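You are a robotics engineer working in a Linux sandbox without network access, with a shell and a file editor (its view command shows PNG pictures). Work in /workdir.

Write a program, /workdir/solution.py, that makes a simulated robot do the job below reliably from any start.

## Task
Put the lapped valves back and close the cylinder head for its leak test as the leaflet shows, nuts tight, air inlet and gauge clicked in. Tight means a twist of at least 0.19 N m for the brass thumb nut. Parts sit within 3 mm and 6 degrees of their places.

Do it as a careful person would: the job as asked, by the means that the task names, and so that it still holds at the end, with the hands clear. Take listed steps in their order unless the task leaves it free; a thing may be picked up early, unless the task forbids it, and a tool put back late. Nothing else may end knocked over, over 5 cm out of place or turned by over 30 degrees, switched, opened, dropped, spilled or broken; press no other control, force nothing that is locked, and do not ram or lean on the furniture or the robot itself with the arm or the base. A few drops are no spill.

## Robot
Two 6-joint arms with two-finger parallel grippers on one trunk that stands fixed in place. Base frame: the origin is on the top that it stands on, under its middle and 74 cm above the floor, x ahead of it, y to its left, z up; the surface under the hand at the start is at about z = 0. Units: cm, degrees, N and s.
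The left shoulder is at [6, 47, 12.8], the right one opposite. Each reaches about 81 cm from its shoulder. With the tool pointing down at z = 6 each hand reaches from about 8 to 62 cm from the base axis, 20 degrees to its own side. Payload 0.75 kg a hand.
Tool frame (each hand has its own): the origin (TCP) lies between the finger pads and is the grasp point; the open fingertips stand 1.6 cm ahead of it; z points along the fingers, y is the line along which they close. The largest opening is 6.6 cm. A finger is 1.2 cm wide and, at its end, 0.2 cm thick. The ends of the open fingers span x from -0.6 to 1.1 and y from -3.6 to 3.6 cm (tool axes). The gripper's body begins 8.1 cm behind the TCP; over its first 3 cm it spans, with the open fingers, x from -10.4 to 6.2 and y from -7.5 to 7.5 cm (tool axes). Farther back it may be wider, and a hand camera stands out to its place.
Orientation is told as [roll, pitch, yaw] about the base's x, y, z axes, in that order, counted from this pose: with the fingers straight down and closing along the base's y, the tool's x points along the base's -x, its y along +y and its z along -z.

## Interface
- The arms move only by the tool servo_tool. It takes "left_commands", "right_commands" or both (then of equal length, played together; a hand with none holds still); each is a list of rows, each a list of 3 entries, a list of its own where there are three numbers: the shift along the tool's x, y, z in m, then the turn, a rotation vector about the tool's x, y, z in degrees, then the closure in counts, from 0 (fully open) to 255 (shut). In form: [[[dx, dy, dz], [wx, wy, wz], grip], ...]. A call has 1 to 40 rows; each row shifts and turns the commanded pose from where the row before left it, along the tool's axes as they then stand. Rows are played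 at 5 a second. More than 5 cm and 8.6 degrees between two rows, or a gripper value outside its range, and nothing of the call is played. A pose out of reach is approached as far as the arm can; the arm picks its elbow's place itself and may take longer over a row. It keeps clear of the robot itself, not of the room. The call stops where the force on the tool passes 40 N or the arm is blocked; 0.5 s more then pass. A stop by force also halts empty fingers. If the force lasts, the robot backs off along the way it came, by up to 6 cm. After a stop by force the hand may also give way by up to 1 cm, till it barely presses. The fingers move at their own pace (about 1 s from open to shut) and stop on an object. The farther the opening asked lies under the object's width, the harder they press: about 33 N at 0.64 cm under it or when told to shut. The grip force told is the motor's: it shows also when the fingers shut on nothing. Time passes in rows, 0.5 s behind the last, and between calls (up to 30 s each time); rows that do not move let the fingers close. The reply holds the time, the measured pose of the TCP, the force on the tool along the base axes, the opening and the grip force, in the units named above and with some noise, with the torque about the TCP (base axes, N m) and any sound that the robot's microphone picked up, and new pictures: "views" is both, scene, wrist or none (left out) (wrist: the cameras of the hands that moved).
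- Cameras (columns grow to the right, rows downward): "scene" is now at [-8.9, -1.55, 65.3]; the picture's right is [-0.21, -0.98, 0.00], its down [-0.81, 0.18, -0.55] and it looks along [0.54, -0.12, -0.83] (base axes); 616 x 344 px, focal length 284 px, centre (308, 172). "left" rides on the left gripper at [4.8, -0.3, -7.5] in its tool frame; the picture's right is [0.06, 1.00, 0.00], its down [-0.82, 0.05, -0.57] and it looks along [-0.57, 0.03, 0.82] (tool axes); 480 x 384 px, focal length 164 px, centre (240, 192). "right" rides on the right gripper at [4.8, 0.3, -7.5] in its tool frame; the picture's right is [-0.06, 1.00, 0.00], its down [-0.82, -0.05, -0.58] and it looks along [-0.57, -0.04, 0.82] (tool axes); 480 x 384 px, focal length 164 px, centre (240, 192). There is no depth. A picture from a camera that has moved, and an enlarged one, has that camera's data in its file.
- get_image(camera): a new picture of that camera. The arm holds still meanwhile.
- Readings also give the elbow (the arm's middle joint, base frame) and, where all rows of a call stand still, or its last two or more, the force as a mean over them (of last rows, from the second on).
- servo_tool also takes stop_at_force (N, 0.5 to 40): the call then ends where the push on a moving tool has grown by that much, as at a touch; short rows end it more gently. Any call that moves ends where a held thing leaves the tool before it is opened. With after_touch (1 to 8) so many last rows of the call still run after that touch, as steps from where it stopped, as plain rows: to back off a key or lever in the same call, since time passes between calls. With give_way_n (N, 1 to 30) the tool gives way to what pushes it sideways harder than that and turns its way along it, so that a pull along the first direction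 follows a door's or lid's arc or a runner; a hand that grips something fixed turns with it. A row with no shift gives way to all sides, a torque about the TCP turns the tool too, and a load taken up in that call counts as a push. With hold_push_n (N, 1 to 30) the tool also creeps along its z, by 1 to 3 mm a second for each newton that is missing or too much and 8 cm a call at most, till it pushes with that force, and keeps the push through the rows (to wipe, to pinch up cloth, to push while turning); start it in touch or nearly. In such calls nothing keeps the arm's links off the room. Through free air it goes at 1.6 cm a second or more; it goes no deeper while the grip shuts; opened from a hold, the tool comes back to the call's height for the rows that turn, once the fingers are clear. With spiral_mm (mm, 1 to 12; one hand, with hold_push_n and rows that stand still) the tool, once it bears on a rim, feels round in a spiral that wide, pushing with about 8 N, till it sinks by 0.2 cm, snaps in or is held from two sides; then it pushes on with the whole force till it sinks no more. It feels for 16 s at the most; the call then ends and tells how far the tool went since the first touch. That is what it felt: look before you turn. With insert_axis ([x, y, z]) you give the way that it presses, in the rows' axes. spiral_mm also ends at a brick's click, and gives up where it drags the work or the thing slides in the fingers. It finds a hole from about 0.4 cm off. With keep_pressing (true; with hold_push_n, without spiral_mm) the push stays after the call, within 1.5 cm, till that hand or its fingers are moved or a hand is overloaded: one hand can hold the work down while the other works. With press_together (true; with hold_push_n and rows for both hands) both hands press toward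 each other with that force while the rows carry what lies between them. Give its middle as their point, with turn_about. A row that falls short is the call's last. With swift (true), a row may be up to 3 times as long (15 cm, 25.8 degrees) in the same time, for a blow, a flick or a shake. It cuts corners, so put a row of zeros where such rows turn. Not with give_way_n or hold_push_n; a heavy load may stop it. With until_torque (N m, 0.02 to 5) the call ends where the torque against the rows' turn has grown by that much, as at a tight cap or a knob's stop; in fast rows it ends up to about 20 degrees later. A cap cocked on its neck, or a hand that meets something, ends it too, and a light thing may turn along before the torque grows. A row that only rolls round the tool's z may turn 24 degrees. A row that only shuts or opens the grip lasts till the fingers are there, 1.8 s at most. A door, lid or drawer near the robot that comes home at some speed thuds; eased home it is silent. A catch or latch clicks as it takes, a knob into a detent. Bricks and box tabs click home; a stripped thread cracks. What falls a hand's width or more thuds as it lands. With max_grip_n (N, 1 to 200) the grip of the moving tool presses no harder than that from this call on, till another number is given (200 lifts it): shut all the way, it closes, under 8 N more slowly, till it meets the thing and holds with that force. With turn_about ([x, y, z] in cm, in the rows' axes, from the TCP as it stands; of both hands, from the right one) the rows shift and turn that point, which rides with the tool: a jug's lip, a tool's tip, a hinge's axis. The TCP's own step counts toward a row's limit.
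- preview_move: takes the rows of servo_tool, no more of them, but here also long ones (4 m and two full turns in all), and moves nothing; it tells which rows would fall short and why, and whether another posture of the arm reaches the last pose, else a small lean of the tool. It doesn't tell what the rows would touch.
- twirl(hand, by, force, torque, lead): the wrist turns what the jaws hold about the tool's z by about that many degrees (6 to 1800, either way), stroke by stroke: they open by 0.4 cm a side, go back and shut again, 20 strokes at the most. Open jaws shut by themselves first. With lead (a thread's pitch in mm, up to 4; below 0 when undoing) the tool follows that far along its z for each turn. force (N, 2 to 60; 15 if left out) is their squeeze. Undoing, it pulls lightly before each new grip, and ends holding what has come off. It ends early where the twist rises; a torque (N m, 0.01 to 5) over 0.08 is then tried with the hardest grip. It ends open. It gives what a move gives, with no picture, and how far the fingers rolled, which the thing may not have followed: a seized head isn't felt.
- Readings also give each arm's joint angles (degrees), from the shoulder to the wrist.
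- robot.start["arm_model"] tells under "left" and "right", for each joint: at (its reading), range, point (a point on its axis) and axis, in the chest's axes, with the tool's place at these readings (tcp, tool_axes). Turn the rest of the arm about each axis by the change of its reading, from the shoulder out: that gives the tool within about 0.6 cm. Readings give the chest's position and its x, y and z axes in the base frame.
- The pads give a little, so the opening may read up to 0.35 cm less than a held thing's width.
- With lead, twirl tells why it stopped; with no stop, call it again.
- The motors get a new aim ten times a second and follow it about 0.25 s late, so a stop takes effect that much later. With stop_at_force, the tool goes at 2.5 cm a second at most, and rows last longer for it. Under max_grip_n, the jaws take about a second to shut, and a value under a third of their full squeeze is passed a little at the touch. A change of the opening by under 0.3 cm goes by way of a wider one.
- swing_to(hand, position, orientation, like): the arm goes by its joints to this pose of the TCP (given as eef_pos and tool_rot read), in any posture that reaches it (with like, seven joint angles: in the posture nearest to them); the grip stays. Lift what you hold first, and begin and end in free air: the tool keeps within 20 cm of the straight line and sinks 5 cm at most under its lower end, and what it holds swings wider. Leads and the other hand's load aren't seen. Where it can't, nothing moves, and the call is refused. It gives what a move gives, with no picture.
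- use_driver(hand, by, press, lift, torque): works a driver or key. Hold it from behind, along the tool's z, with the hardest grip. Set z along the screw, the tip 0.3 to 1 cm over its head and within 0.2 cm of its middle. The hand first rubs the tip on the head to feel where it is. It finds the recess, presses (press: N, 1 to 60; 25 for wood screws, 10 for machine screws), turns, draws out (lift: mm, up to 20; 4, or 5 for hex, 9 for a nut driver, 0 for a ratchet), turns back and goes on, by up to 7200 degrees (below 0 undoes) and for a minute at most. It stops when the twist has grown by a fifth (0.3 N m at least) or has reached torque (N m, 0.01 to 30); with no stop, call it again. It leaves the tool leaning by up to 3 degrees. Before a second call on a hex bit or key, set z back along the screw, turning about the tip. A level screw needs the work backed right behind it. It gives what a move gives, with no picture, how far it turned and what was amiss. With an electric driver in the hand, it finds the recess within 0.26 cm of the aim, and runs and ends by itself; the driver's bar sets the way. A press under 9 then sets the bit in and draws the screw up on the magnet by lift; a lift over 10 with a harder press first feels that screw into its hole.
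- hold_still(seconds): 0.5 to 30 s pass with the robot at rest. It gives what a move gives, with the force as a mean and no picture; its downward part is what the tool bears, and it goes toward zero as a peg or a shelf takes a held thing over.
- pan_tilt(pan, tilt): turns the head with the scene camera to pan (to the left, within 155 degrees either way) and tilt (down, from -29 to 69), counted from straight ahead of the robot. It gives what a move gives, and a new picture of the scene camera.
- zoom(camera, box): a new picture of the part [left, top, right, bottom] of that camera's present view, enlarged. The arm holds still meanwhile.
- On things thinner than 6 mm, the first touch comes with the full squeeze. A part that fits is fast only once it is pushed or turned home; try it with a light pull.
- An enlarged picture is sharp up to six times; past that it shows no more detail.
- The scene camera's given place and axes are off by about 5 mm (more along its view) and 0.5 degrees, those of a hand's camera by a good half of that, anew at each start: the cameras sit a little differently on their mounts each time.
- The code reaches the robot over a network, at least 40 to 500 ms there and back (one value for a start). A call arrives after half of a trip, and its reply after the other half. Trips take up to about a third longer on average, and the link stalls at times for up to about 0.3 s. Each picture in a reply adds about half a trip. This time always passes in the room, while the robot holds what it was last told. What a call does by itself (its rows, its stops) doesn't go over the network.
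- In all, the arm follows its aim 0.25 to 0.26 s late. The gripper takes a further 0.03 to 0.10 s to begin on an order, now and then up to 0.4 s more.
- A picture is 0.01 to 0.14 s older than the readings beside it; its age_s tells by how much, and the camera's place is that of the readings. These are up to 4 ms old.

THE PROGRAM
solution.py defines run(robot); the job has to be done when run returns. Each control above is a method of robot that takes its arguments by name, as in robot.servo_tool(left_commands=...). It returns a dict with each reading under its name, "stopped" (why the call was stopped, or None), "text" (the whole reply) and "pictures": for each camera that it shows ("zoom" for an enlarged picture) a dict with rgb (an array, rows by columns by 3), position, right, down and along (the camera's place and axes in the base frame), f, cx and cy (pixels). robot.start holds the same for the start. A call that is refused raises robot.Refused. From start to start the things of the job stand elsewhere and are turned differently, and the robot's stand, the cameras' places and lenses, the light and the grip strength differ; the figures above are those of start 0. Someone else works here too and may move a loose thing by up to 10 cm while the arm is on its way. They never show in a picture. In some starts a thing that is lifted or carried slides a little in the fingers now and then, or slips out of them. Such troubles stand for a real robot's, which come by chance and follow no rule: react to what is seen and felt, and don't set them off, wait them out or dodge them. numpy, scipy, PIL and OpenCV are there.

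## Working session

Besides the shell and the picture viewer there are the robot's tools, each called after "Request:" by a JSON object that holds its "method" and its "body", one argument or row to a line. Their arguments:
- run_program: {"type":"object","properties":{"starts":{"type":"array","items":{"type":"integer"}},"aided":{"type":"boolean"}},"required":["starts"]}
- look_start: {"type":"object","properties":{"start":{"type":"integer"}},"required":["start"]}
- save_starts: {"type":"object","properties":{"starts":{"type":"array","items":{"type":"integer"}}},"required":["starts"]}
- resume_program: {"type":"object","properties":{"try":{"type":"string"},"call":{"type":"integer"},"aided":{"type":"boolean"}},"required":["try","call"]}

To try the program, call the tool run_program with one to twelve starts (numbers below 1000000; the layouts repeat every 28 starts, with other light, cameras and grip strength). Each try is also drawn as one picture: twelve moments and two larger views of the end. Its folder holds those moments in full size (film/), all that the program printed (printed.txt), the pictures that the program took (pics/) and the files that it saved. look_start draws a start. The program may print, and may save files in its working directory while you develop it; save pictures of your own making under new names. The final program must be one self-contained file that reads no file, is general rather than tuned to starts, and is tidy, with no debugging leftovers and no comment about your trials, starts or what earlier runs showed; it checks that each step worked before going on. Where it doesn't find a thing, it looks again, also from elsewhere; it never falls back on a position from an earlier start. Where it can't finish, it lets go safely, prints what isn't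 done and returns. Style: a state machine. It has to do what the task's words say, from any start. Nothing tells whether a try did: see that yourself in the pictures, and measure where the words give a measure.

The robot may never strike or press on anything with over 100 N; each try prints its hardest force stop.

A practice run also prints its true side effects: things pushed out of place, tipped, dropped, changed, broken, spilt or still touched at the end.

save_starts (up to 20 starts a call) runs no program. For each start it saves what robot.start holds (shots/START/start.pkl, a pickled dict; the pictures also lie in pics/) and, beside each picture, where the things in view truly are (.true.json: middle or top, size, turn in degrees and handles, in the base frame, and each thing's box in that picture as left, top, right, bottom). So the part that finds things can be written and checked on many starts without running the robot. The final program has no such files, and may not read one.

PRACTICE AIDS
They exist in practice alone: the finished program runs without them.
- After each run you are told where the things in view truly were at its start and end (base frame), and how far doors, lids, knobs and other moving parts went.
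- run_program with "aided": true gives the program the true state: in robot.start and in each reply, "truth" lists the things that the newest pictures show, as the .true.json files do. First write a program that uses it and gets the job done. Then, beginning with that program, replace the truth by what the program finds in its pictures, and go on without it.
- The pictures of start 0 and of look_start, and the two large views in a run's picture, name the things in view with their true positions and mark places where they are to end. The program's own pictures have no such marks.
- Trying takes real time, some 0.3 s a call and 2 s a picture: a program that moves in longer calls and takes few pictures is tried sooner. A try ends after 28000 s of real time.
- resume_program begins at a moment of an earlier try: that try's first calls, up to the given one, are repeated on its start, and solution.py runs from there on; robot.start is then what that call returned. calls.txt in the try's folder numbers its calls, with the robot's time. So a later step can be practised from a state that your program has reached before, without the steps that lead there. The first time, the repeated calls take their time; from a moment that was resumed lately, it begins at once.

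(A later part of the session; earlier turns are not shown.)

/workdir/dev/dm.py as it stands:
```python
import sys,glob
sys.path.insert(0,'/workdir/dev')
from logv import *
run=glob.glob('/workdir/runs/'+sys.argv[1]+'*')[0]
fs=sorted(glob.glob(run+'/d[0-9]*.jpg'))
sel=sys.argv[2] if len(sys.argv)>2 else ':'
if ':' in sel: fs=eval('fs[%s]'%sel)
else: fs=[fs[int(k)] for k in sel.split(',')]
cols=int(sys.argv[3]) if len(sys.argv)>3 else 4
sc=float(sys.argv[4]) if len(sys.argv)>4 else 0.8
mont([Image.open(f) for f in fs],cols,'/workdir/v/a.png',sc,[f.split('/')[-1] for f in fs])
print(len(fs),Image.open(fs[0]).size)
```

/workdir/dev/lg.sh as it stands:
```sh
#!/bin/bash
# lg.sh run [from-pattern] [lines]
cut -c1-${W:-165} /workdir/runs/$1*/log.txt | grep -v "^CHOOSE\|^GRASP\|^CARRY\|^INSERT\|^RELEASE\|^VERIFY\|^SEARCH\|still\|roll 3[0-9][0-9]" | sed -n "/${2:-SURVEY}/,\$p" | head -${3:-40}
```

```bash
cd /workdir && cat src/90_job.py
```

```text
# --------------------------------------------------------------------------------------------
# The job, as a state machine
# --------------------------------------------------------------------------------------------

SURVEY_ANGLES = [(-18, 54), (-34, 50), (0, 50)]
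MOST_ROUNDS, MOST_TROUBLES = 45, 8
OFFSETS = [(0, 0), (0, 0), (0.11, 0), (-0.11, 0), (0, 0.11), (0, -0.11)]
STROKE_END, NUT_OPEN, NUT_SOFT, NUT_FINGERTIPS = 160, 3.0, 2.0, 2.3
SEATED_TWIST, TIGHT_TWIST, AIMED_TWIST = 0.15, 0.27, 0.32

State = enum.Enum("State", "SURVEY CALIBRATE CHOOSE SEARCH APPROACH GRASP CARRY SET_DOWN INSERT SCREW TIGHTEN "
                           "CLICK RELEASE VERIFY RECOVER FINISH END")


class Job:
    """Each state is a method that does one step, checks it, and returns the next state."""

    def __init__(self, robot):
        self.robot, self.bench, self.dice = robot, Bench(), np.random.default_rng(1)
        self.hands = [Hand(robot, "right"), Hand(robot, "left")]
        self.hand, self.todo = self.hands[0], list(SEATS)
        self.plan = self.load = self.target = self.release_height = None
        self.rounds = self.troubles = self.misses = self.strokes = 0
        self.on_stud = self.at_seat = False

    def run(self):
        state = State.SURVEY
        while state is not State.END:
            try:
                state = getattr(self, state.name.lower())()
            except Exception as trouble:
                print(f"{state.name.lower()}: {trouble}")
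                self.troubles += 1
                self.hand.wariness += 0.15 * ("out of reach" in str(trouble))
                giving_up = self.troubles > MOST_TROUBLES or self.bench.head is None
                state = State.END if state is State.FINISH else State.FINISH if giving_up else State.RECOVER
        print("Not done: " + ", ".join(seat.name for seat in self.todo) if self.todo else "All parts are fitted.")

    # ---- Helpers

    def go(self, q):
        margin = UNCALIBRATED * (self.hand.white is None)
        self.hand.follow(route(self.hand, q, self.bench.obstacles(margin=margin), self.load))

    def park(self):
        self.hand.grip = 0
        if np.abs(self.hand.q - PARKED[self.hand.side]).max() > 5:
            self.go(PARKED[self.hand.side])

    def use(self, hand):
        if hand is not self.hand:
            self.park()
            self.hand = hand

    def holding(self):
        return self.load is not None and self.hand.gap > 0.5 * self.plan.hold.width - 0.05

    def check_load(self):
        if not self.holding():
            raise Interrupted(f"the {self.load.kind.name} has left the fingers")

    def height(self):
        """How far the load's foot is above its place."""
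        return apply(self.hand.tool, self.load.pose[:3, 3])[2] - self.target[2, 3]

    def off_centre(self):
        """How far the load's foot is to one side of its place."""
        return np.linalg.norm((apply(self.hand.tool, self.load.pose[:3, 3]) - self.target[:3, 3])[:2])

    def clicked(self):
        return self.at_seat and self.load.kind in PLUGS and any(sound in self.hand.heard for sound in ("snap", "click"))

    def tool_for(self, offset):
        """The tool pose that has the load this far off its place; a round one keeps its spin."""
        place, now = shifted(self.target, offset), self.hand.tool @ self.load.pose
        if self.load.kind.round:
            place = pose(place[:3, 3], turn_between(now[:3, 2], place[:3, 2]) @ now[:3, :3])
        return place @ self.load.into

    def lower_to(self, height, offset=(0, 0)):
        self.hand.line(self.tool_for([*offset, height]), 0.5, learn=False)

    def forget(self, thing):
        """The thing is not where it was taken to be: look round there next."""
        self.bench.loose.remove(thing)
        self.bench.mistakes.append(thing)
        if thing.merit > 0.45:
            self.bench.lose(thing.middle, 12)
        else:
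            self.bench.suspect(thing.middle, 8, 0.3)
        return State.SEARCH

    # ---- Finding out where things are

    def survey(self):
        for hand in self.hands:
            hand.follow(between(hand.q, PARKED[hand.side], 6))
        found = any(survey_scene(self.robot, self.bench, pan, tilt) for pan, tilt in SURVEY_ANGLES)
        return State.CALIBRATE if found else State.FINISH

    def calibrate(self):
        calibration, first = Calibration(self.hand, self.bench), self.hand is self.hands[0]
        if calibration.run() or calibration.run():
            return State.SEARCH if first else State.CHOOSE
        if first:
            return State.FINISH
        self.hands.remove(self.hand)
        return State.CHOOSE

    def search(self):
        self.use(self.hands[0])
        look_over(self.hand, self.bench, self.bench.most_doubtful(), self.dice)
        return State.CHOOSE

    def choose(self):
        """Pick the part for the next seat, the hand for it and the hold."""
        self.rounds += 1
        if not self.todo or self.rounds > MOST_ROUNDS:
            return State.FINISH
        if self.hands[0].white is None:
            return State.CALIBRATE
        seats = [seat for seat in self.todo if seat is self.todo[0] or seat.kind in VALVES]
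        options = [(thing, seat) for seat in seats for thing in self.bench.candidates(seat.kind)
                   if thing.merit > (0.36 if thing.near or self.rounds > 3 else 0.44)]
        plans = [direct_plan(self.hands, thing, seat, self.bench.head, self.bench.obstacles(thing), 2 * DETOUR)
                 for thing, seat in options]
        self.plan = cheapest(plans) or cheapest(plan_for(self.hands, thing, seat, self.bench) for thing, seat in options)
        if self.plan is None:
            for thing, _ in options:
                thing.merit *= 0.8
                self.bench.suspect(thing.middle, 6, 3)
            return State.SEARCH
        self.use(self.plan.hand)
        return State.APPROACH if self.hand.white is not None else State.CALIBRATE

    # ---- Taking a part

    def approach(self):
        """Bring the open fingers round the part, looking at it twice on the way."""
        hand, bench, thing, hold = self.hand, self.bench, self.plan.thing, self.plan.hold
        hand.grip = 0
        self.go(hand.joints_for(backed(thing.pose @ hold.tool, LOOK_BACK)))
        view, seen = see_part(hand, bench, thing)
        if seen is None:
            return self.forget(thing)
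        planned = take_cost(hand, thing, hold, bench.obstacles(thing))
        as_expected = seen.kind is thing.kind and angle_between(seen.pose[:3, 2], thing.pose[:3, 2]) < 12
        bench.correct(thing, seen)
        if not as_expected or take_cost(hand, thing, hold, bench.obstacles(thing)) > planned + 2:
            return State.CHOOSE
        hand.grip = counts(open_gap(hold.width))
        jutting = FINGER_END - apply(inverse(hold.tool), thing.kind.corners)[:, 2].min()
        hand.reach(backed(thing.pose @ hold.tool, np.clip(jutting + 0.8, 2.0, 3.2)), 0.3)
        if not see_part_again(hand, bench, thing, view):
            hand.line(backed(hand.tool, 3))
            return self.forget(thing)
        hand.reach(thing.pose @ hold.tool, 0.3, 1.2)
        if difference(hand.tool, thing.pose @ hold.tool)[2] > 0.4 * hold.depth:
            hand.line(thing.pose @ hold.tool)
        return State.GRASP

    def grasp(self):
        hand, thing, hold = self.hand, self.plan.thing, self.plan.hold
        hand.set_gap(0)
        for seat in self.todo:
            if thing.kind in VALVES and seat.kind in VALVES and abs(hand.gap + 0.15 - seat.kind.grips[0][2]) < 0.12:
                self.plan.seat = seat if self.plan.seat in SEATS else self.plan.seat
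                thing.kind, hold.width = seat.kind, seat.kind.grips[0][2]
        if not -min(0.42, 0.6 * hold.width) < hand.gap - hold.width < 0.15:
            hand.set_gap(open_gap(hold.width))
            hand.line(backed(hand.tool, 4))
            thing.fumbles += 1
            return State.CHOOSE if thing.fumbles < 3 else self.forget(thing)
        inside = inverse(hand.tool) @ thing.pose
        self.load = Thing(thing.kind, shifted(inside, -EY * apply(inside, hold.centre)[1]))
        self.bench.loose.remove(thing)
        self.misses = 0
        on_head = thing.middle[2] > TALLEST_PART
        hand.line(shifted(hand.tool, 4.5 * EZ) if on_head else lifted(hand.tool), 1.2, learn=False)
        self.check_load()
        see_load(hand, self.load, hold)
        return State.CARRY

    def carry(self):
        """Bring the part over its seat, and measure both."""
        hand, bench, load, plan = self.hand, self.bench, self.load, self.plan
        place, self.at_seat = bench.head @ plan.seat.pose, False
        cost, spin, self.release_height = best_fitting(hand, plan.seat, load.into, plan.hold.width, bench.head,
                                                       bench.obstacles())
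        if plan.seat in SEATS and (cost > BARRED + 4 or self.misses >= len(OFFSETS)):
            plan.seat = way_station(bench, hand, load, plan.hold.width)
            return State.CARRY
        tool = place @ flat(0, 0, 0, spin) @ load.into
        tool = shifted(tool, EZ * plan.seat.look)
        aside = 8 * tool[:3, 1] + 0.5 * EZ if plan.seat.kind is PLATES and plan.seat in SEATS else 0 * EZ
        aside = max((aside, aside * [-1, -1, 1]), key=lambda shift: min(joint_margin(hand.joints_for(shifted(tool, shift))), 12))
        self.go(hand.joints_for(shifted(tool, aside)))
        self.check_load()
        see_load(hand, load, plan.hold)
        if plan.seat not in SEATS:
            self.target = place
            return State.SET_DOWN
        _, head = see_head(hand, bench, Thing(load.kind, hand.tool @ load.pose))
        self.target = head @ bench.place_of(plan.seat)
        if aside.any():
            hand.line(tool)
        return State.INSERT

    def set_down(self):
        """Put the part on the bench, to take it again with a better hold."""
        hand, load = self.hand, self.load
        self.lower_to(-0.15)
        hand.set_gap(open_gap(self.plan.hold.width))
        self.bench.loose.append(Thing(load.kind, shifted(hand.tool @ load.pose, -EZ * self.height()), 0.9, True))
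        self.load = None
        hand.line(backed(hand.tool, 4), 1.5)
        return State.CHOOSE

    # ---- Fitting it

    def insert(self):
        """Line the part up and feel whether it goes in; if not, lift it and try a little to one side."""
        hand, load, seat = self.hand, self.load, self.plan.seat
        foot, offset = load.pose[:3, 3], OFFSETS[self.misses]
        self.at_seat, hand.heard = True, ""
        hand.reach(self.tool_for([*offset, seat.hover]), 0.35, 1.2)
        hand.trim(foot, self.target[:3, 3] + [*offset, seat.entry], 0.09 if load.kind in VALVES else 0.045)
        self.check_load()
        for push in (self.height() - seat.entry + 0.6, 0.4):
            hand.sink(foot, push)
            if self.off_centre() > 0.45:
                break
            if self.height() < seat.entry - (0.22 if load.kind is NUTS else 0.35):
                return State.SCREW if load.kind is NUTS else State.CLICK if load.kind in PLUGS else State.RELEASE
        return self.miss()

    def miss(self):
        self.misses += 1
        self.hand.line(self.tool_for([0, 0, self.plan.seat.look]), 1.0, learn=False)
        return State.CARRY

    def screw(self):
        """Run the nut down in strokes of the wrist, with a grip so soft that it slips at the seat."""
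        hand = self.hand
        if not self.on_stud:
            self.on_stud, self.load, self.strokes, self.misses = True, None, 0, 0
            hand.roll(min(STROKE_END - hand.q[5], 200), 0)
        while self.strokes < 10:
            self.regrip_nut()
            self.strokes += 1
            try:
                hand.roll(STROKE_END - hand.command[5], NUT_SOFT, until_torque=SEATED_TWIST)
            except Interrupted as stop:
                if "torque" not in str(stop):
                    raise
                return State.TIGHTEN
            if hand.gap < NUT_SOFT + 0.1:
                self.on_stud = False
                return State.RELEASE
            if hand.twist > SEATED_TWIST + 0.05:
                return State.TIGHTEN
        return State.TIGHTEN

    def regrip_nut(self):
        """Let the nut go, wind the wrist back and centre it over the stud."""
        hand = self.hand
        hand.roll(-STROKE_END - hand.command[5], NUT_OPEN, learn=True)
        centred = pose(self.target[:3, 3] + EZ * (NUT_FINGERTIPS + FINGER_END),
                       turn_between(hand.tool[:3, 2], -EZ) @ hand.tool[:3, :3])
        error = difference(hand.tool, centred)
        if np.linalg.norm(error[:2]) > 0.6:
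            hand.reach(shifted(centred, 2.5 * EZ), 0.2)
        if np.linalg.norm(error[:2]) > 0.13 or abs(error[2]) > 0.2 or np.linalg.norm(error[3:]) > 1.5:
            hand.line(centred)

    def tighten(self):
        """Turn on in small steps with the hardest grip till the twist is enough.

        Where the pads slip over the knurl the twist rises and falls, so its peak is what counts.
        """
        hand, peak = self.hand, 0.0
        if hand.q[5] > STROKE_END - 35 or self.misses:
            self.regrip_nut()
        start = hand.tool[:3, 3]
        for _ in range(10):
            hand.roll(3.5, 0)
            if hand.twist > max(peak, TIGHT_TWIST) - 0.03:
                again = [self.robot.hold_still(seconds=0.5)[hand.side + "_torque"][2] for _ in range(3)]
                peak = max(peak, np.mean(again + [hand.twist]))
            if peak > AIMED_TWIST or np.linalg.norm(hand.tool[:3, 3] - start) > 0.35:
                break
        self.misses += 1
        if peak > (AIMED_TWIST if self.misses < 2 else TIGHT_TWIST):
            self.on_stud = False
            return State.RELEASE
        self.strokes = min(self.strokes, 8)
        return State.FINISH if self.misses > 5 else State.TIGHTEN if peak > 0 else State.SCREW

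    def click(self):
        """Push the part home till its catch is heard."""
        for height in (0.2, -0.3, -0.6, -0.9, -1.2):
            self.lower_to(height)
            if self.clicked():
                return State.RELEASE
        return self.miss()

    def release(self):
        hand = self.hand
        if self.load is not None and self.load.kind not in PLUGS:
            self.lower_to(self.release_height - 0.15 * (self.load.kind is PLATES))
            if self.height() > self.release_height + 0.45:
                self.lower_to(self.release_height - 0.3)
            if self.height() > self.release_height + 0.45 or self.off_centre() > 0.45:
                return self.miss()
        self.load, self.misses = None, 0
        hand.set_gap(min(self.plan.hold.width + 0.7, FULL_GAP))
        hand.line(shifted(backed(hand.tool, 2.5), EZ * 1.5), 1.5, learn=False)
        return State.VERIFY

    def verify(self):
        """Look whether the part sits in its place; before giving it up, look from other sides."""
        hand, bench, seat = self.hand, self.bench, self.plan.seat
        place, kind = bench.place_of(seat), seat.kind
        if self.misses or kind is DOWELS:
            step_aside(hand, bench, 70 * (0, 1, -1)[self.misses % 3])
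        placed, share = see_fitted(hand, bench, kind, place, seat.entry + 0.4)
        seen, seated = share > seat.evidence, placed[2, 3] - place[2, 3] < (1.4 if kind is SEALS else 0.3)
        if not (seen and seated) and self.misses < 2:
            self.misses += 1
            return State.VERIFY
        self.misses = 0
        if seen and not seated and kind is NUTS:
            self.on_stud, self.strokes = True, 0
            return State.SCREW
        self.at_seat = False
        if not seen:
            bench.lose(bench.head[:3, 3], 18)
        elif not seated:
            bench.loose.append(Thing(kind, bench.head @ placed, 1.5, True))
        else:
            bench.fitted.append(Thing(kind, place if kind.round else flat(*placed[:2, 3], place[2, 3], heading(placed[:, 0]))))
            bench.name_valves()
            self.todo.remove(seat)
            self.rounds = self.troubles = 0
            print(f"Fitted: {seat.name}")
        return State.CHOOSE

    # ---- Trouble, and the end

    def recover(self):
        """Get clear after a move that was stopped, and go on from what the hand then holds."""
        hand = self.hand
        hand.note(self.robot.hold_still(seconds=0.5), False)
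        if self.on_stud:
            return State.SCREW
        if self.holding() and self.clicked():
            return State.RELEASE
        if self.holding():
            self.misses += 1
            hand.line(shifted(hand.tool, 1.5 * EZ), learn=False)
            return State.CARRY
        if self.load is not None and not self.at_seat:
            self.bench.lose(hand.tool[:3, 3], 11)
        self.load, self.misses = None, 0
        hand.set_gap(open_gap(max(hand.gap, 0)))
        hand.line(lifted(hand.tool), learn=False)
        return State.VERIFY if self.at_seat else State.CHOOSE

    def finish(self):
        """Lay down whatever is still held, and take the hands clear."""
        if self.holding():
            self.plan.seat = way_station(self.bench, self.hand, self.load, self.plan.hold.width)
            self.carry()
            self.set_down()
        if self.bench.head is not None:
            self.load = None
            self.hand.set_gap(open_gap(max(self.hand.gap, 0)))
            self.park()
        return State.END


def run(robot):
    Job(robot).run()
```

```bash
cd /workdir && W=200 dev/lg.sh 032_start153 "Fitted: .*inlet" 70
```

```text
Fitted: air inlet
   plan gauge [49.82 -9.14 2.50] -> gauge right lean -8 z4.0 depth 0.80 cost 0.8
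APPROACH t=1204 c=532 real=1134
   look gauge d [-0.10 0.03 -0.02] z 2.48 tilt 0 merit 0.85 d95
   line off [-0.11 -0.21 -0.52 0.14 -0.53 0.39] lag [0.02 -0.55 0.12 -0.10 -0.19 0.01] [0.09 0.78 0.44 0.15 0.14 0.19]
   line off [-0.02 -0.18 -0.39 0.10 -0.12 0.22] lag [0.02 -0.57 0.12 -0.10 -0.19 0.01] [0.09 0.79 0.44 0.15 0.14 0.19]
   look2 True [0.02 0.02 -0.01] 0.69  true[-0.23 1.00 0.03] d96
   at [-0.16 0.01 -0.03] [3.40 3.30 4.80]
   line off [-0.20 -0.10 -0.69 0.11 -0.31 0.06] lag [0.02 -0.51 0.08 -0.10 -0.18 0.01] [0.09 0.80 0.44 0.15 0.14 0.19]
   held [-0.05 -0.01 -0.01] [-0.37 0.37 0.05] 0.77 gap 4.08  true[-0.26 1.06 0.03] d97
   text: ["right joints allow a turn about the tool's z of: [180.0, -160.0]", 'stopped in row 9 (right hand): the held thing left the tool; the commanded pose is now the measured one'] [47.64 -9.32 16
carry: stopped in row 9 (right hand): the held thing left the tool; the commanded pose is now the measured one
RECOVER t=1222 c=543 real=1148
   seen  leaf 54.6 d98
   seen  leaf 54.6 d99
   seen  leaf 54.6 d100
   seen  leaf 54.6 d101
   seen  leaf 54.6 d102
   seen  leaf 54.6 d103
   seen  leaf 54.6 d104
   seen  leaf 54.6 d105
   seen  leaf 54.6 d106
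   seen  leaf 54.6 d107
   seen  leaf 54.6 d108
   seen  leaf 54.6 d109
   seen  leaf 54.6 d110
   seen  leaf 54.6 d111
   seen  leaf 54.6 d112
   seen  leaf 54.6 d113
   seen  leaf 54.6 d114
   seen  leaf 54.6 d115
   seen  leaf 54.6 d116
   seen  leaf 54.6 d117
   seen  leaf 54.6 d118
   seen  leaf 54.6 d119
   seen  leaf 54.6 d120
   seen  leaf 54.6 d121
   seen  leaf 54.6 d122
   seen  leaf 54.6 d123
   seen  leaf 54.6 d124
   seen  leaf 54.6 d125
   seen  leaf 54.6 d126
   seen  leaf 54.6 d127
   seen  leaf 54.6 d128
   seen  leaf 54.6 d129
   seen  leaf 54.6 d130
   seen  leaf 54.6 d131
   seen  leaf 54.6 d132
   seen  leaf 54.6 d133
   seen  leaf 54.6 d134
   seen  leaf 54.6 d135
   seen  leaf 54.6 d136
   seen  leaf 54.6 d137
   seen  leaf 54.6 d138
   seen  leaf 54.6 d139
   seen  leaf 54.6 d140
   seen  leaf 54.6 d141
FINISH t=1576 c=634 real=1425
Not done: gauge
```

```bash
cd /workdir && cat src/70_find.py src/50_kinds.py
```

```text
# --------------------------------------------------------------------------------------------
# Finding things
# --------------------------------------------------------------------------------------------

SEAL_REST, CLEAR_CONTRAST = 1.2, 11.0


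def resting(thing, slide, lift, tip, swing=8):
    """Stiffness for a thing that may slide and swing on the bench."""
    return leeway((slide, slide, lift), (tip, tip, swing), pose(thing.kind.middle, thing.pose[:3, :3].T))


def turned(thing, rotation):
    """The thing's pose, turned about its middle."""
    return pose(thing.middle, rotation) @ shifted(thing.pose, -thing.middle)


def balanced(view, white):
    """Hue, saturation and value, with the camera's colour cast taken out."""
    if None not in view.tints:
        rgb = cv2.GaussianBlur(view.rgb / white.astype(np.float32), (0, 0), 1.0)
        view.tints[None] = cv2.split(cv2.cvtColor(rgb, cv2.COLOR_RGB2HSV))
    return view.tints[None]


def tint_map(view, white, tints):
    """How well each pixel has one of these tints, in hundredths."""
    for tint in set(tints) - set(view.tints):
        hue, saturation, value = balanced(view, white)
        slack = functools.reduce(np.minimum, [
            (tint.spread - np.abs(wrap(hue - tint.hue))) / 6 + (tint.spread >= 180),
            (saturation - tint.saturation[0]) / 0.12, (tint.saturation[1] - saturation) / 0.12,
            (value - tint.value[0]) / 0.2, (tint.value[1] - value) / 0.2])
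        view.tints[tint] = (100 * np.clip(slack + 0.5, 0, 1)).astype(np.uint8) * (view.hidden == 0)
    return functools.reduce(np.maximum, [view.tints[tint] for tint in tints])


def contrast(view, thing):
    """How far a thing's colours differ from those beside it, on the side where they differ least.

    It is small for a mere piece of the bench's own lines and strips, since those go on.
    """
    points, axes = apply(thing.pose, thing.kind.inside), thing.pose[:2, [0, 2]].T
    here, footprint = view.project(points), view.on_plane(view.project(thing.corners), thing.middle[2])
    differences = []
    for way in map(level, heading(max(axes, key=np.linalg.norm)) + np.arange(0, 360, 45)):
        there = view.project(points + way * (np.ptp(footprint @ way) + 0.3))
        both = view.shows(here) & view.shows(there)
        if both.sum() > 8:
            differences.append(np.linalg.norm(view.lookup(view.lab, here[both]) - view.lookup(view.lab, there[both]), axis=1).mean())
    return min(differences, default=CLEAR_CONTRAST)


def likeness(view, white, thing):
    """From 0 to 1: how much of a thing the view takes in, and shows in the right colours and standing out."""
    eye, colours = apply(thing.into, view.eye), []
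    for points, on_skin, tints in thing.kind.patches:
        pixels = view.project(apply(thing.pose, points))
        shown = view.shows(pixels) & ~(on_skin & thing.kind.shape.blocks(points, eye))
        if shown.sum() > 2:
            colours.append(view.lookup(tint_map(view, white, tints), pixels[shown]).mean() / 100)
    pixels = view.project(apply(thing.pose, thing.kind.inside))
    factors = [0.3 + min(colours, default=0), view.shows(pixels).mean() / 0.75, contrast(view, thing) / CLEAR_CONTRAST]
    if thing.kind is DOWELS and 45 < thing.tilt < 135:
        glint = np.ptp(np.percentile(view.lookup(balanced(view, white)[2], pixels), [10, 90]))
        factors.append(0.25 + glint / 0.6)
    return float(np.prod(np.minimum(factors, 1)))


def find_head(views):
    """The head's pose as these views from one place show it, or None."""
    view = mosaic(views, (10, 50, -55, 20), DECK_HEIGHT, 11)
    anywhere = (view.hidden[::2, ::2] == 0).astype(np.float32)
    found = matches(view, view.response(3, 2), anywhere, DECKS, pose([0, 0, DECK_HEIGHT]), range(-45, 46, 5))
    fits = [fit(HEAD, placed, [view], leeway((1, 1, 0.01), (0.01, 0.01, 8)), (6, 4, 3, 3, 2, 2))
            for _, placed in sorted(found, key=lambda match: -match[0])[:6]]
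    head, share = max(fits, key=lambda result: result[1], default=(None, 0))
    return head if share > 0.42 else None


def leaflet_feet(view, white):
    """For places along the bench, how far ahead the leaflets stand there."""
    _, saturation, value = balanced(view, white)
    x = view.on_plane(np.c_[np.zeros(view.size[1]), np.arange(view.size[1])], 0)[:, 0]
    y = view.on_plane(np.c_[np.arange(view.size[0]), np.zeros(view.size[0])], 0)[:, 1]
    paper = ((value > 1.15) & (saturation < 0.22) & (x[:, None] > 42)).astype(np.uint8)
    _, labels, boxes, _ = cv2.connectedComponentsWithStats(cv2.morphologyEx(paper, cv2.MORPH_OPEN, np.ones((3, 3))))
    sheets = (boxes[:, cv2.CC_STAT_WIDTH] > 14 * DENSITY)[labels] & (labels > 0)
    feet = np.where(sheets, x[:, None], LEAFLET_FOOT).min(0)
    feet = ndimage.minimum_filter1d(ndimage.median_filter(feet, 10 * DENSITY), 4 * DENSITY)
    return y[::-DENSITY], np.minimum(feet[::-DENSITY], LEAFLET_FOOT)


def set_on_boards(thing, eye, boards):
    """Move a thing that was taken to lie on the bench top along the line of sight, onto any board under it."""
    foot = thing.middle * [1, 1, 0]
    ray = foot + (eye - foot) * np.arange(0, 3.5, 0.1)[:, None] / eye[2]
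    hit = np.any([board.distance(ray) < 0.05 for board in boards] + [ray[:, 2] == 0], 0)
    thing.move_to(shifted(thing.pose, ray[hit][-1] - foot))


def in_sight(thing, view, bench):
    inside = apply(thing.pose, thing.kind.inside)
    return bench.possible(inside).mean() > 0.8 and bench.hides(inside, view.eye).mean() < 0.35


def sightings(view, white, kind, bench):
    """Things of a kind that a mosaic may show, each with its merit."""
    big = kind.radius > 5
    edges = view.response(4 if big else 2, 2)
    tinted = tint_map(view, white, [tint for _, _, tints in kind.patches for tint in tints])
    tinted = cv2.dilate(tinted, np.ones((3, 3)))[::2, ::2] / np.float32(100)
    step = np.degrees((0.85 if big else 0.55) / kind.radius)
    for tilt in kind.tilts:
        straight = tilt in (0, 180)
        headings = [0] if kind.round and straight else np.arange(*((0, 360) if kind.grips else (-45, 45)), step)
        posture = shifted(kind.lying(tilt), EZ * SEAL_REST * (kind is SEALS))
        found = sorted(matches(view, edges, tinted, kind, posture, headings), key=lambda match: -match[0])
        things = (Thing(kind, placed, score) for score, placed in found)
        for thing in itertools.islice((t for t in things if kind in BOARDS or in_sight(t, view, bench)), 2 * kind.count + 4):
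            set_on_boards(thing, view.eye, bench.boards if kind is not SEALS else [])
            height = thing.middle[2]
            stiffness = resting(thing, 1.0 if big else 0.6, 1.5 if big else 0.03, 0.3 if straight else 6)
            placed, share = fit(kind.shape, thing.pose, [view], stiffness, (7, 5, 4, 3, 2, 2) if big else (5, 3, 3, 2, 2))
            if not big and 0.2 < share < 0.6:
                placed, share = max((placed, share), locate(kind.shape, [placed], [view], stiffness, 1.0, 2), key=lambda f: f[1])
            thing.move_to(placed)
            thing.merit = (share + thing.merit) / 2 if kind in BOARDS else share
            in_view = view.shows(view.project(surround(thing.corners, 0.3))).mean() if kind in PARTS else 1
            thing.merit *= likeness(view, white, thing) * thing.belief * min(in_view + 0.15, 1)
            thing.move_to(shifted(placed, view.on_plane(view.project(thing.middle), height) - thing.middle))
            yield thing


def detect(view, white, kinds, bench, least):
    """The things of these kinds that a mosaic shows; no two of them share their pixels."""
    clutter, taken = np.zeros_like(view.hidden), np.zeros_like(view.hidden)
    for hull in (hull for board in bench.boards for hull in board.hulls()):
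        if np.ptp(hull[:, 2]) > 1 and np.ptp(hull[:, :2], axis=0).max() < 3:
            view.cover(clutter, hull, 3)
    seen, things = [thing for kind in kinds for thing in sightings(view, white, kind, bench)], []
    for thing in seen:
        thing.merit *= 1 - 0.6 * view.lookup(clutter, view.project(apply(thing.pose, thing.kind.inside))).mean()
        thing.merit *= 0.7 ** sum(map(thing.matches, bench.mistakes))
        if thing.kind is DOWELS and thing.usual_tilt and any(np.linalg.norm((thing.middle - at)[:2]) < 18 for at in bench.losses):
            thing.merit *= 1.35
    for thing in sorted(seen, key=lambda t: -t.merit / max(t.belief, 1) * t.kind.radius ** (0.3 * (t.kind in PARTS))):
        room = sum(other.kind is thing.kind for other in things) < thing.kind.count + (thing.kind in PARTS)
        if room and thing.merit > least and view.lookup(taken, view.project(apply(thing.pose, thing.kind.inside))).mean() < 0.4:
            things.append(thing)
            for hull in thing.hulls():
                view.cover(taken, hull, 2)
    return things


def hide_known(view, bench):
    """Leave out of a mosaic what is so high on the head or the robot that no part can be in front of it."""
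    for hull in (hull for thing in bench.fixed() + ROBOT_BODIES for hull in thing.hulls()):
        if hull[:, 2].max() > TALLEST_PART:
            view.hide(np.clip(hull, [-np.inf, -np.inf, TALLEST_PART], [np.inf, np.inf, view.eye[2] - 3]), 1)


def shown(view, bench, points):
    return view.shows(view.project(points)) & ~bench.hides(points, view.eye)


def take_in(bench, view, white, near):
    """Enter the parts that a mosaic shows, and lower the doubt about what it has shown."""
    found = detect(view, white, [kind for kind in PARTS if bench.missing(kind)], bench, 0.3)
    for old in list(bench.loose):
        rivals = [new for new in found if np.linalg.norm((new.middle - old.middle)[:2]) < 2.0]
        in_full = shown(view, bench, old.corners).all()
        if any(new.merit > (0.6 if in_full else 0.9) * old.merit for new in rivals):
            bench.loose.remove(old)
        else:
            found = [new for new in found if new not in rivals]
            old.merit *= 0.6 if in_full else 1
    bench.doubt[shown(view, bench, bench.spots.reshape(-1, 3)).reshape(bench.doubt.shape)] *= 0.12 if near else 0.3
    for thing in found:
        thing.near = near
        bench.suspect(thing.middle, 5, 0.6 * (thing.merit < 0.45 and not near))
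    bench.loose += found
    bench.name_valves()


def survey_scene(robot, bench, pan, tilt):
    """Look over the whole bench with the scene camera. Returns whether the head was found."""
    lens = robot.pan_tilt(pan=pan, tilt=tilt)["pictures"]["scene"]
    camera = camera_pose(lens)
    views = [View(robot.zoom(camera="scene", box=[float(edge) for edge in part])["pictures"]["zoom"], camera)
             for part in tiles(lens, camera, WORK_AREA, 0, DENSITY + 1)]
    bench.head = find_head(views)
    if bench.head is None:
        return False
    view = mosaic(views, WORK_AREA, 0)
    white = np.median(deck_colours(view, bench.head, HEAD), 0)
    hide_known(view, bench)
    bench.leaflets = leaflet_feet(view, white)
    bench.boards = detect(view, white, BOARDS, bench, 0.4)
    take_in(bench, view, white, False)
    return True


def look_over(hand, bench, spot, dice):
    """Look at the bench round a spot from steeply above, with a hand's camera."""
    obstacles, spots = bench.obstacles(), bench.spots.reshape(-1, 3)
    close = np.linalg.norm(spots - spot, axis=1) < 11
    weights, options = bench.doubt.ravel()[close] * bench.possible(spots[close]) + 1e-6, []
    bench.doubt[close.reshape(bench.doubt.shape)] *= 0.6
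    for distance in (27, 33):
        for q, sight in camera_postures(hand, spot, distance, [-0.12, 0, 1], (0, 12, 25, 40), 45):
            unseen = np.average(bench.hides(spots[close], spot - distance * sight), weights=weights)
            options.append((angle_between(sight, -EZ) / 30 + 3 * unseen + distance / 15 + abs(q[3]) / 100
                            + abs(q[5] - hand.q[5]) / 400 + dice.uniform(0, 0.4), q))
    q = next((q for _, q in sorted(options, key=lambda option: option[0])
              if obstacles.arm_clearance(hand, q, FULL_GAP) > 2.4), None)
    if q is not None:
        hand.grip = 0
        hand.follow(route(hand, q, obstacles))
        see_bench(hand, bench, spot)


def see_bench(hand, bench, spot):
    view = mosaic([snapshot(hand, ring(spot, 12, pitch=3)[0])], (spot[0] - 19, spot[0] + 19, spot[1] - 19, spot[1] + 19), 0)
    hide_known(view, bench)
    take_in(bench, view, hand.white, True)
# --------------------------------------------------------------------------------------------
# Kinds of things and the ways to hold them
# --------------------------------------------------------------------------------------------

MOST_TILT = 57


class Hold:
    """A grip: the tool's pose in the thing's frame, the width between the pads, and a cost."""

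    def __init__(self, centre, across, lean, depth, pad, width, cost):
        """The pads meet centre at x = pad, depth cm from their ends; the tool leans from the thing's axis."""
        rotation = turn(EZ * (across - 90)) @ TOOL_DOWN @ turn(EY * lean)
        self.tool = pose(centre - rotation @ [pad, 0, FINGER_END - depth], rotation)
        self.centre, self.width, self.cost, self.lean, self.depth = centre, width, cost, lean, depth
        self.style = (tuple(centre), lean, depth)


class Kind:
    """A sort of thing.

    colour: the tints it may show; for a thing of several colours, a dict from those to points of its skin.
    tilts: the ways it can lie on the bench, each with how readily such a sighting is believed.
    grips: (centre, heading of the line between the pads or None for any, width, cost).
    depths: how far the fingers may reach past a grip's centre, the best first.
    """

    def __init__(self, name, shape, colour=None, tilts=None, count=1, grips=(), depths=()):
        self.name, self.shape, self.tilts, self.count = name, shape, tilts or {0: 1}, count
        self.grips, self.depths = grips, depths
        self.round = isinstance(shape, Lathe)
        self.corners = np.vstack(shape.hulls())
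        self.middle = (self.corners.min(0) + self.corners.max(0)) / 2
        self.radius = float(np.linalg.norm(self.corners - self.middle, axis=1).max())
        cloud = np.random.default_rng(0).uniform(self.corners.min(0), self.corners.max(0), (3000, 3))
        depth = shape.distance(cloud)
        self.inside, self.centre = cloud[depth < -0.08][:24], cloud[depth < 0].mean(0)
        self.skin = np.vstack([self.corners, cloud[np.abs(depth + 0.04) < 0.08][:int(25 * self.radius)]])
        several = isinstance(colour, dict)
        self.patches = [(points, several, tints) for tints, points in (colour if several else {colour: self.inside}).items()]

    def lying(self, tilt):
        """Its pose on the bench at this tilt, with its middle over the origin."""
        rotation = turn(EY * tilt)
        lowest = (self.corners @ rotation.T)[:, 2].min()
        return pose(-(rotation @ self.middle) * [1, 1, 0] - EZ * lowest, rotation)

    def holds(self, placed, leans, pad, grips):
        """The holds that come from above on a thing that lies like this."""
        up = placed[2, :3]
        anyhow = np.arange(0, 360, 15)
        if abs(up[2]) < 0.97:
            anyhow = heading(np.cross(EZ, up)) + np.add.outer((0, 180), (0, -7, 7, -15, 15, -27, 27)).ravel()
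        for centre, across, width, cost in self.grips[:grips]:
            for line, lean in itertools.product(anyhow if across is None else (across, across + 180), leans):
                tilt = angle_between(turn(EZ * (line - 90)) @ TOOL_DOWN @ turn(EY * lean)[:, 2], -up)
                for rank, depth in enumerate(self.depths if tilt < MOST_TILT else ()):
                    extra = 0.4 * rank + (tilt / 50) ** 2 + 3 * (level(line) @ up) ** 2
                    yield Hold(np.array(centre, float), line, lean, depth, pad, width, cost + extra)


def axis_grips(*grips):
    return [((0, 0, height), None, width, cost) for height, width, cost in grips]


def hoops(*places):
    return np.vstack([ring([0, 0, height], radius, pitch=0.5)[0] for radius, height in places])


Tint = collections.namedtuple("Tint", "hue spread saturation value", defaults=(0, 180, (-1, 2), (-1, 9)))
STEEL, WOOD = (Tint(saturation=(-1, 0.3)),), (Tint(36, 10, (0.33, 0.6)),)
WHITE, BLACK = (Tint(saturation=(-1, 0.3), value=(0.42, 9)),), (Tint(value=(-1, 0.45)),)
RED, BLUE = (Tint(9, 13, (0.5, 2)),), (Tint(217, 18, (0.38, 2)),)
GLARE = Tint(saturation=(-1, 0.55), value=(1.28, 9))
BRASS, YELLOW = (Tint(38, 13, (0.52, 2)), GLARE), (Tint(43, 11, (0.6, 2)), GLARE)
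INLET_FACES = {YELLOW: hoops((0.695, 1.6), (0.695, 2.2), (0.695, 2.8), (0.55, 3.1), (0.57, 1.2))}
GAUGE_FACES = {WHITE: hoops((1.0, 5)), BLACK: hoops((2.085, 4), (1.6, 3.18)), BRASS: hoops((0.64, 1.6), (0.64, 2.2))}

STEM_GRIPS = axis_grips((4.4, 0.49, 0.8), (2.9, 0.49, 1.6), (1.4, 0.49, 2.4))
LARGE = Kind("large valve", LARGE_VALVE, STEEL, {81.5: 1}, 1, axis_grips((6.7, 2.49, 0)) + STEM_GRIPS, (0.8, 0.55, 0.3))
SMALL = Kind("small valve", SMALL_VALVE, STEEL, {83: 1}, 1, axis_grips((6.7, 2.09, 0)) + STEM_GRIPS, (0.7, 0.5, 0.3))
DOWELS = Kind("dowel", DOWEL, STEEL, {0: 1, 90: 1.1}, 2, axis_grips((1.55, 1.2, 0), (1.0, 1.2, 1)), (0.45, 0.3, 0.15))
SEALS = Kind("seal", SEAL, RED, {0: 1}, 1, [((0.2, 4.63, 0.15), 90, 3.93, 0), ((3.63, 0.4, 0.15), 0, 1.95, 0.5),
                                            ((-3.38, 0.4, 0.15), 0, 1.5, 0.8), ((0, -3.43, 0.15), 90, 1.55, 1.5)],
             (0.45, 0.1))
PLATES = Kind("plate", PLATE, BLUE, {0: 1}, 1, [((0.2, 0.6, 2.2), 0, 2.3, 0), ((0.2, 0, 2.2), 90, 5.6, 1.5)], (0.65, 0.3))
NUTS = Kind("thumb nut", NUT, BRASS, {0: 1, 90: 1.2, 180: 0.85}, 4, axis_grips((2.6, 2.4, 0), (0.9, 1.7, 1.5)),
            (0.55, 0.3))
INLETS = Kind("air inlet", INLET, INLET_FACES, {0: 1, 90: 1.2, 180: 0.8}, 1, axis_grips((2.4, 1.39, 0)), (0.7, 0.45, 0.25))
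GAUGES = Kind("gauge", GAUGE, GAUGE_FACES, {0: 1, 62: 1.2, 90: 1.2, 180: 0.85}, 1,
              axis_grips((4.05, 4.2, 0), (2.2, 1.35, 1.5)), (0.8, 0.4))
VALVES, PLUGS = (LARGE, SMALL), (INLETS, GAUGES)
PARTS = [LARGE, SMALL, DOWELS, SEALS, PLATES, NUTS, INLETS, GAUGES]
BOARDS = [Kind("nut board", NUT_BOARD, WOOD), Kind("valve block", VALVE_BLOCK, WOOD),
          Kind("roller board", ROLLER_BOARD, WOOD), Kind("bulb board", BULB_BOARD, WOOD)]
DECKS, CASTINGS, STUDS_KIND = Kind("deck", HEAD), Kind("cylinder head", CASTING), Kind("stud", STUD)
ARM_BASES, SHOULDER_KIND = Kind("arm base", ARM_BASE), Kind("shoulder", SHOULDER_BODY)
MASTS, MAST_FEET = Kind("mast", MAST), Kind("mast foot", MAST_FOOT)


class Thing:
    """A thing of some kind somewhere. Its merit tells how sure that is; near, if a hand has seen it."""

    def __init__(self, kind, placed, merit=1.0, near=False):
        self.kind, self.merit, self.near, self.fumbles = kind, merit, near, 0
        self.move_to(placed)

    def move_to(self, placed):
        self.pose, self.into, self.middle = placed, inverse(placed), apply(placed, self.kind.middle)

    @property
    def tilt(self):
        return angle_between(self.pose[:3, 2], EZ)

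    @property
    def usual_tilt(self):
        return min(self.kind.tilts, key=lambda tilt: abs(tilt - self.tilt))

    @property
    def belief(self):
        return self.kind.tilts[self.usual_tilt]

    def matches(self, other):
        """Whether the two are of a kind and lie alike."""
        axis = 2 if self.kind.round else 0
        return (self.kind is other.kind and np.linalg.norm(self.middle - other.middle) < 1.5
                and angle_between(self.pose[:3, axis], other.pose[:3, axis]) < 25)

    @property
    def corners(self):
        return apply(self.pose, self.kind.corners)

    def distance(self, points):
        return self.kind.shape.distance(apply(self.into, points))

    def hulls(self):
        return [apply(self.pose, hull) for hull in self.kind.shape.hulls()]
```

```bash
cd /workdir && grep -n "stopped in row 9" -B6 -A6 runs/032_start153/log.txt | cut -c1-420 | tail -30; ls runs/032_start153 | head -20; ls runs/032_start153/film; python3 dev/dm.py 032_start153 98,99,100,101,104,110 3 0.8
```

```text
435-   look2 True [0.02 0.02 -0.01] 0.69  true[-0.23 1.00 0.03] d96
436-GRASP t=1216 c=539 real=1142
437-   at [-0.16 0.01 -0.03] [3.40 3.30 4.80]
438-   line off [-0.20 -0.10 -0.69 0.11 -0.31 0.06] lag [0.02 -0.51 0.08 -0.10 -0.18 0.01] [0.09 0.80 0.44 0.15 0.14 0.19]
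439-   held [-0.05 -0.01 -0.01] [-0.37 0.37 0.05] 0.77 gap 4.08  true[-0.26 1.06 0.03] d97
440-CARRY t=1219 c=542 real=1146
441:   text: ["right joints allow a turn about the tool's z of: [180.0, -160.0]", 'stopped in row 9 (right hand): the held thing left the tool; the commanded pose is now the measured one'] [47.64 -9.32 16.94] [40.75 42.71 35.41 5.18 95.32 -9.03] [-17.00 -16.40 -6.90]
442:carry: stopped in row 9 (right hand): the held thing left the tool; the commanded pose is now the measured one
443-RECOVER t=1222 c=543 real=1148
444-CHOOSE t=1227 c=546 real=1150
445-SEARCH t=1227 c=546 real=1150
446-   seen  leaf 54.6 d98
447-CHOOSE t=1231 c=548 real=1155
448-SEARCH t=1231 c=548 real=1155
calls.txt
d000_seen.jpg
d001_seen.jpg
d002_look.jpg
d003_look2.jpg
d004_held.jpg
d005_held.jpg
d006_site.jpg
d007_fitted.jpg
d008_look.jpg
d009_look.jpg
d010_look2.jpg
d011_held.jpg
d012_held.jpg
d013_look.jpg
d014_look2.jpg
d015_held.jpg
d016_held.jpg
d017_site.jpg
d018_fitted.jpg
00_0s.png
01_57s.png
02_107s.png
03_157s.png
04_266s.png
05_386s.png
06_548s.png
07_750s.png
08_1031s.png
09_1209s.png
10_1426s.png
11_1587s.png
6 (532, 532)
```

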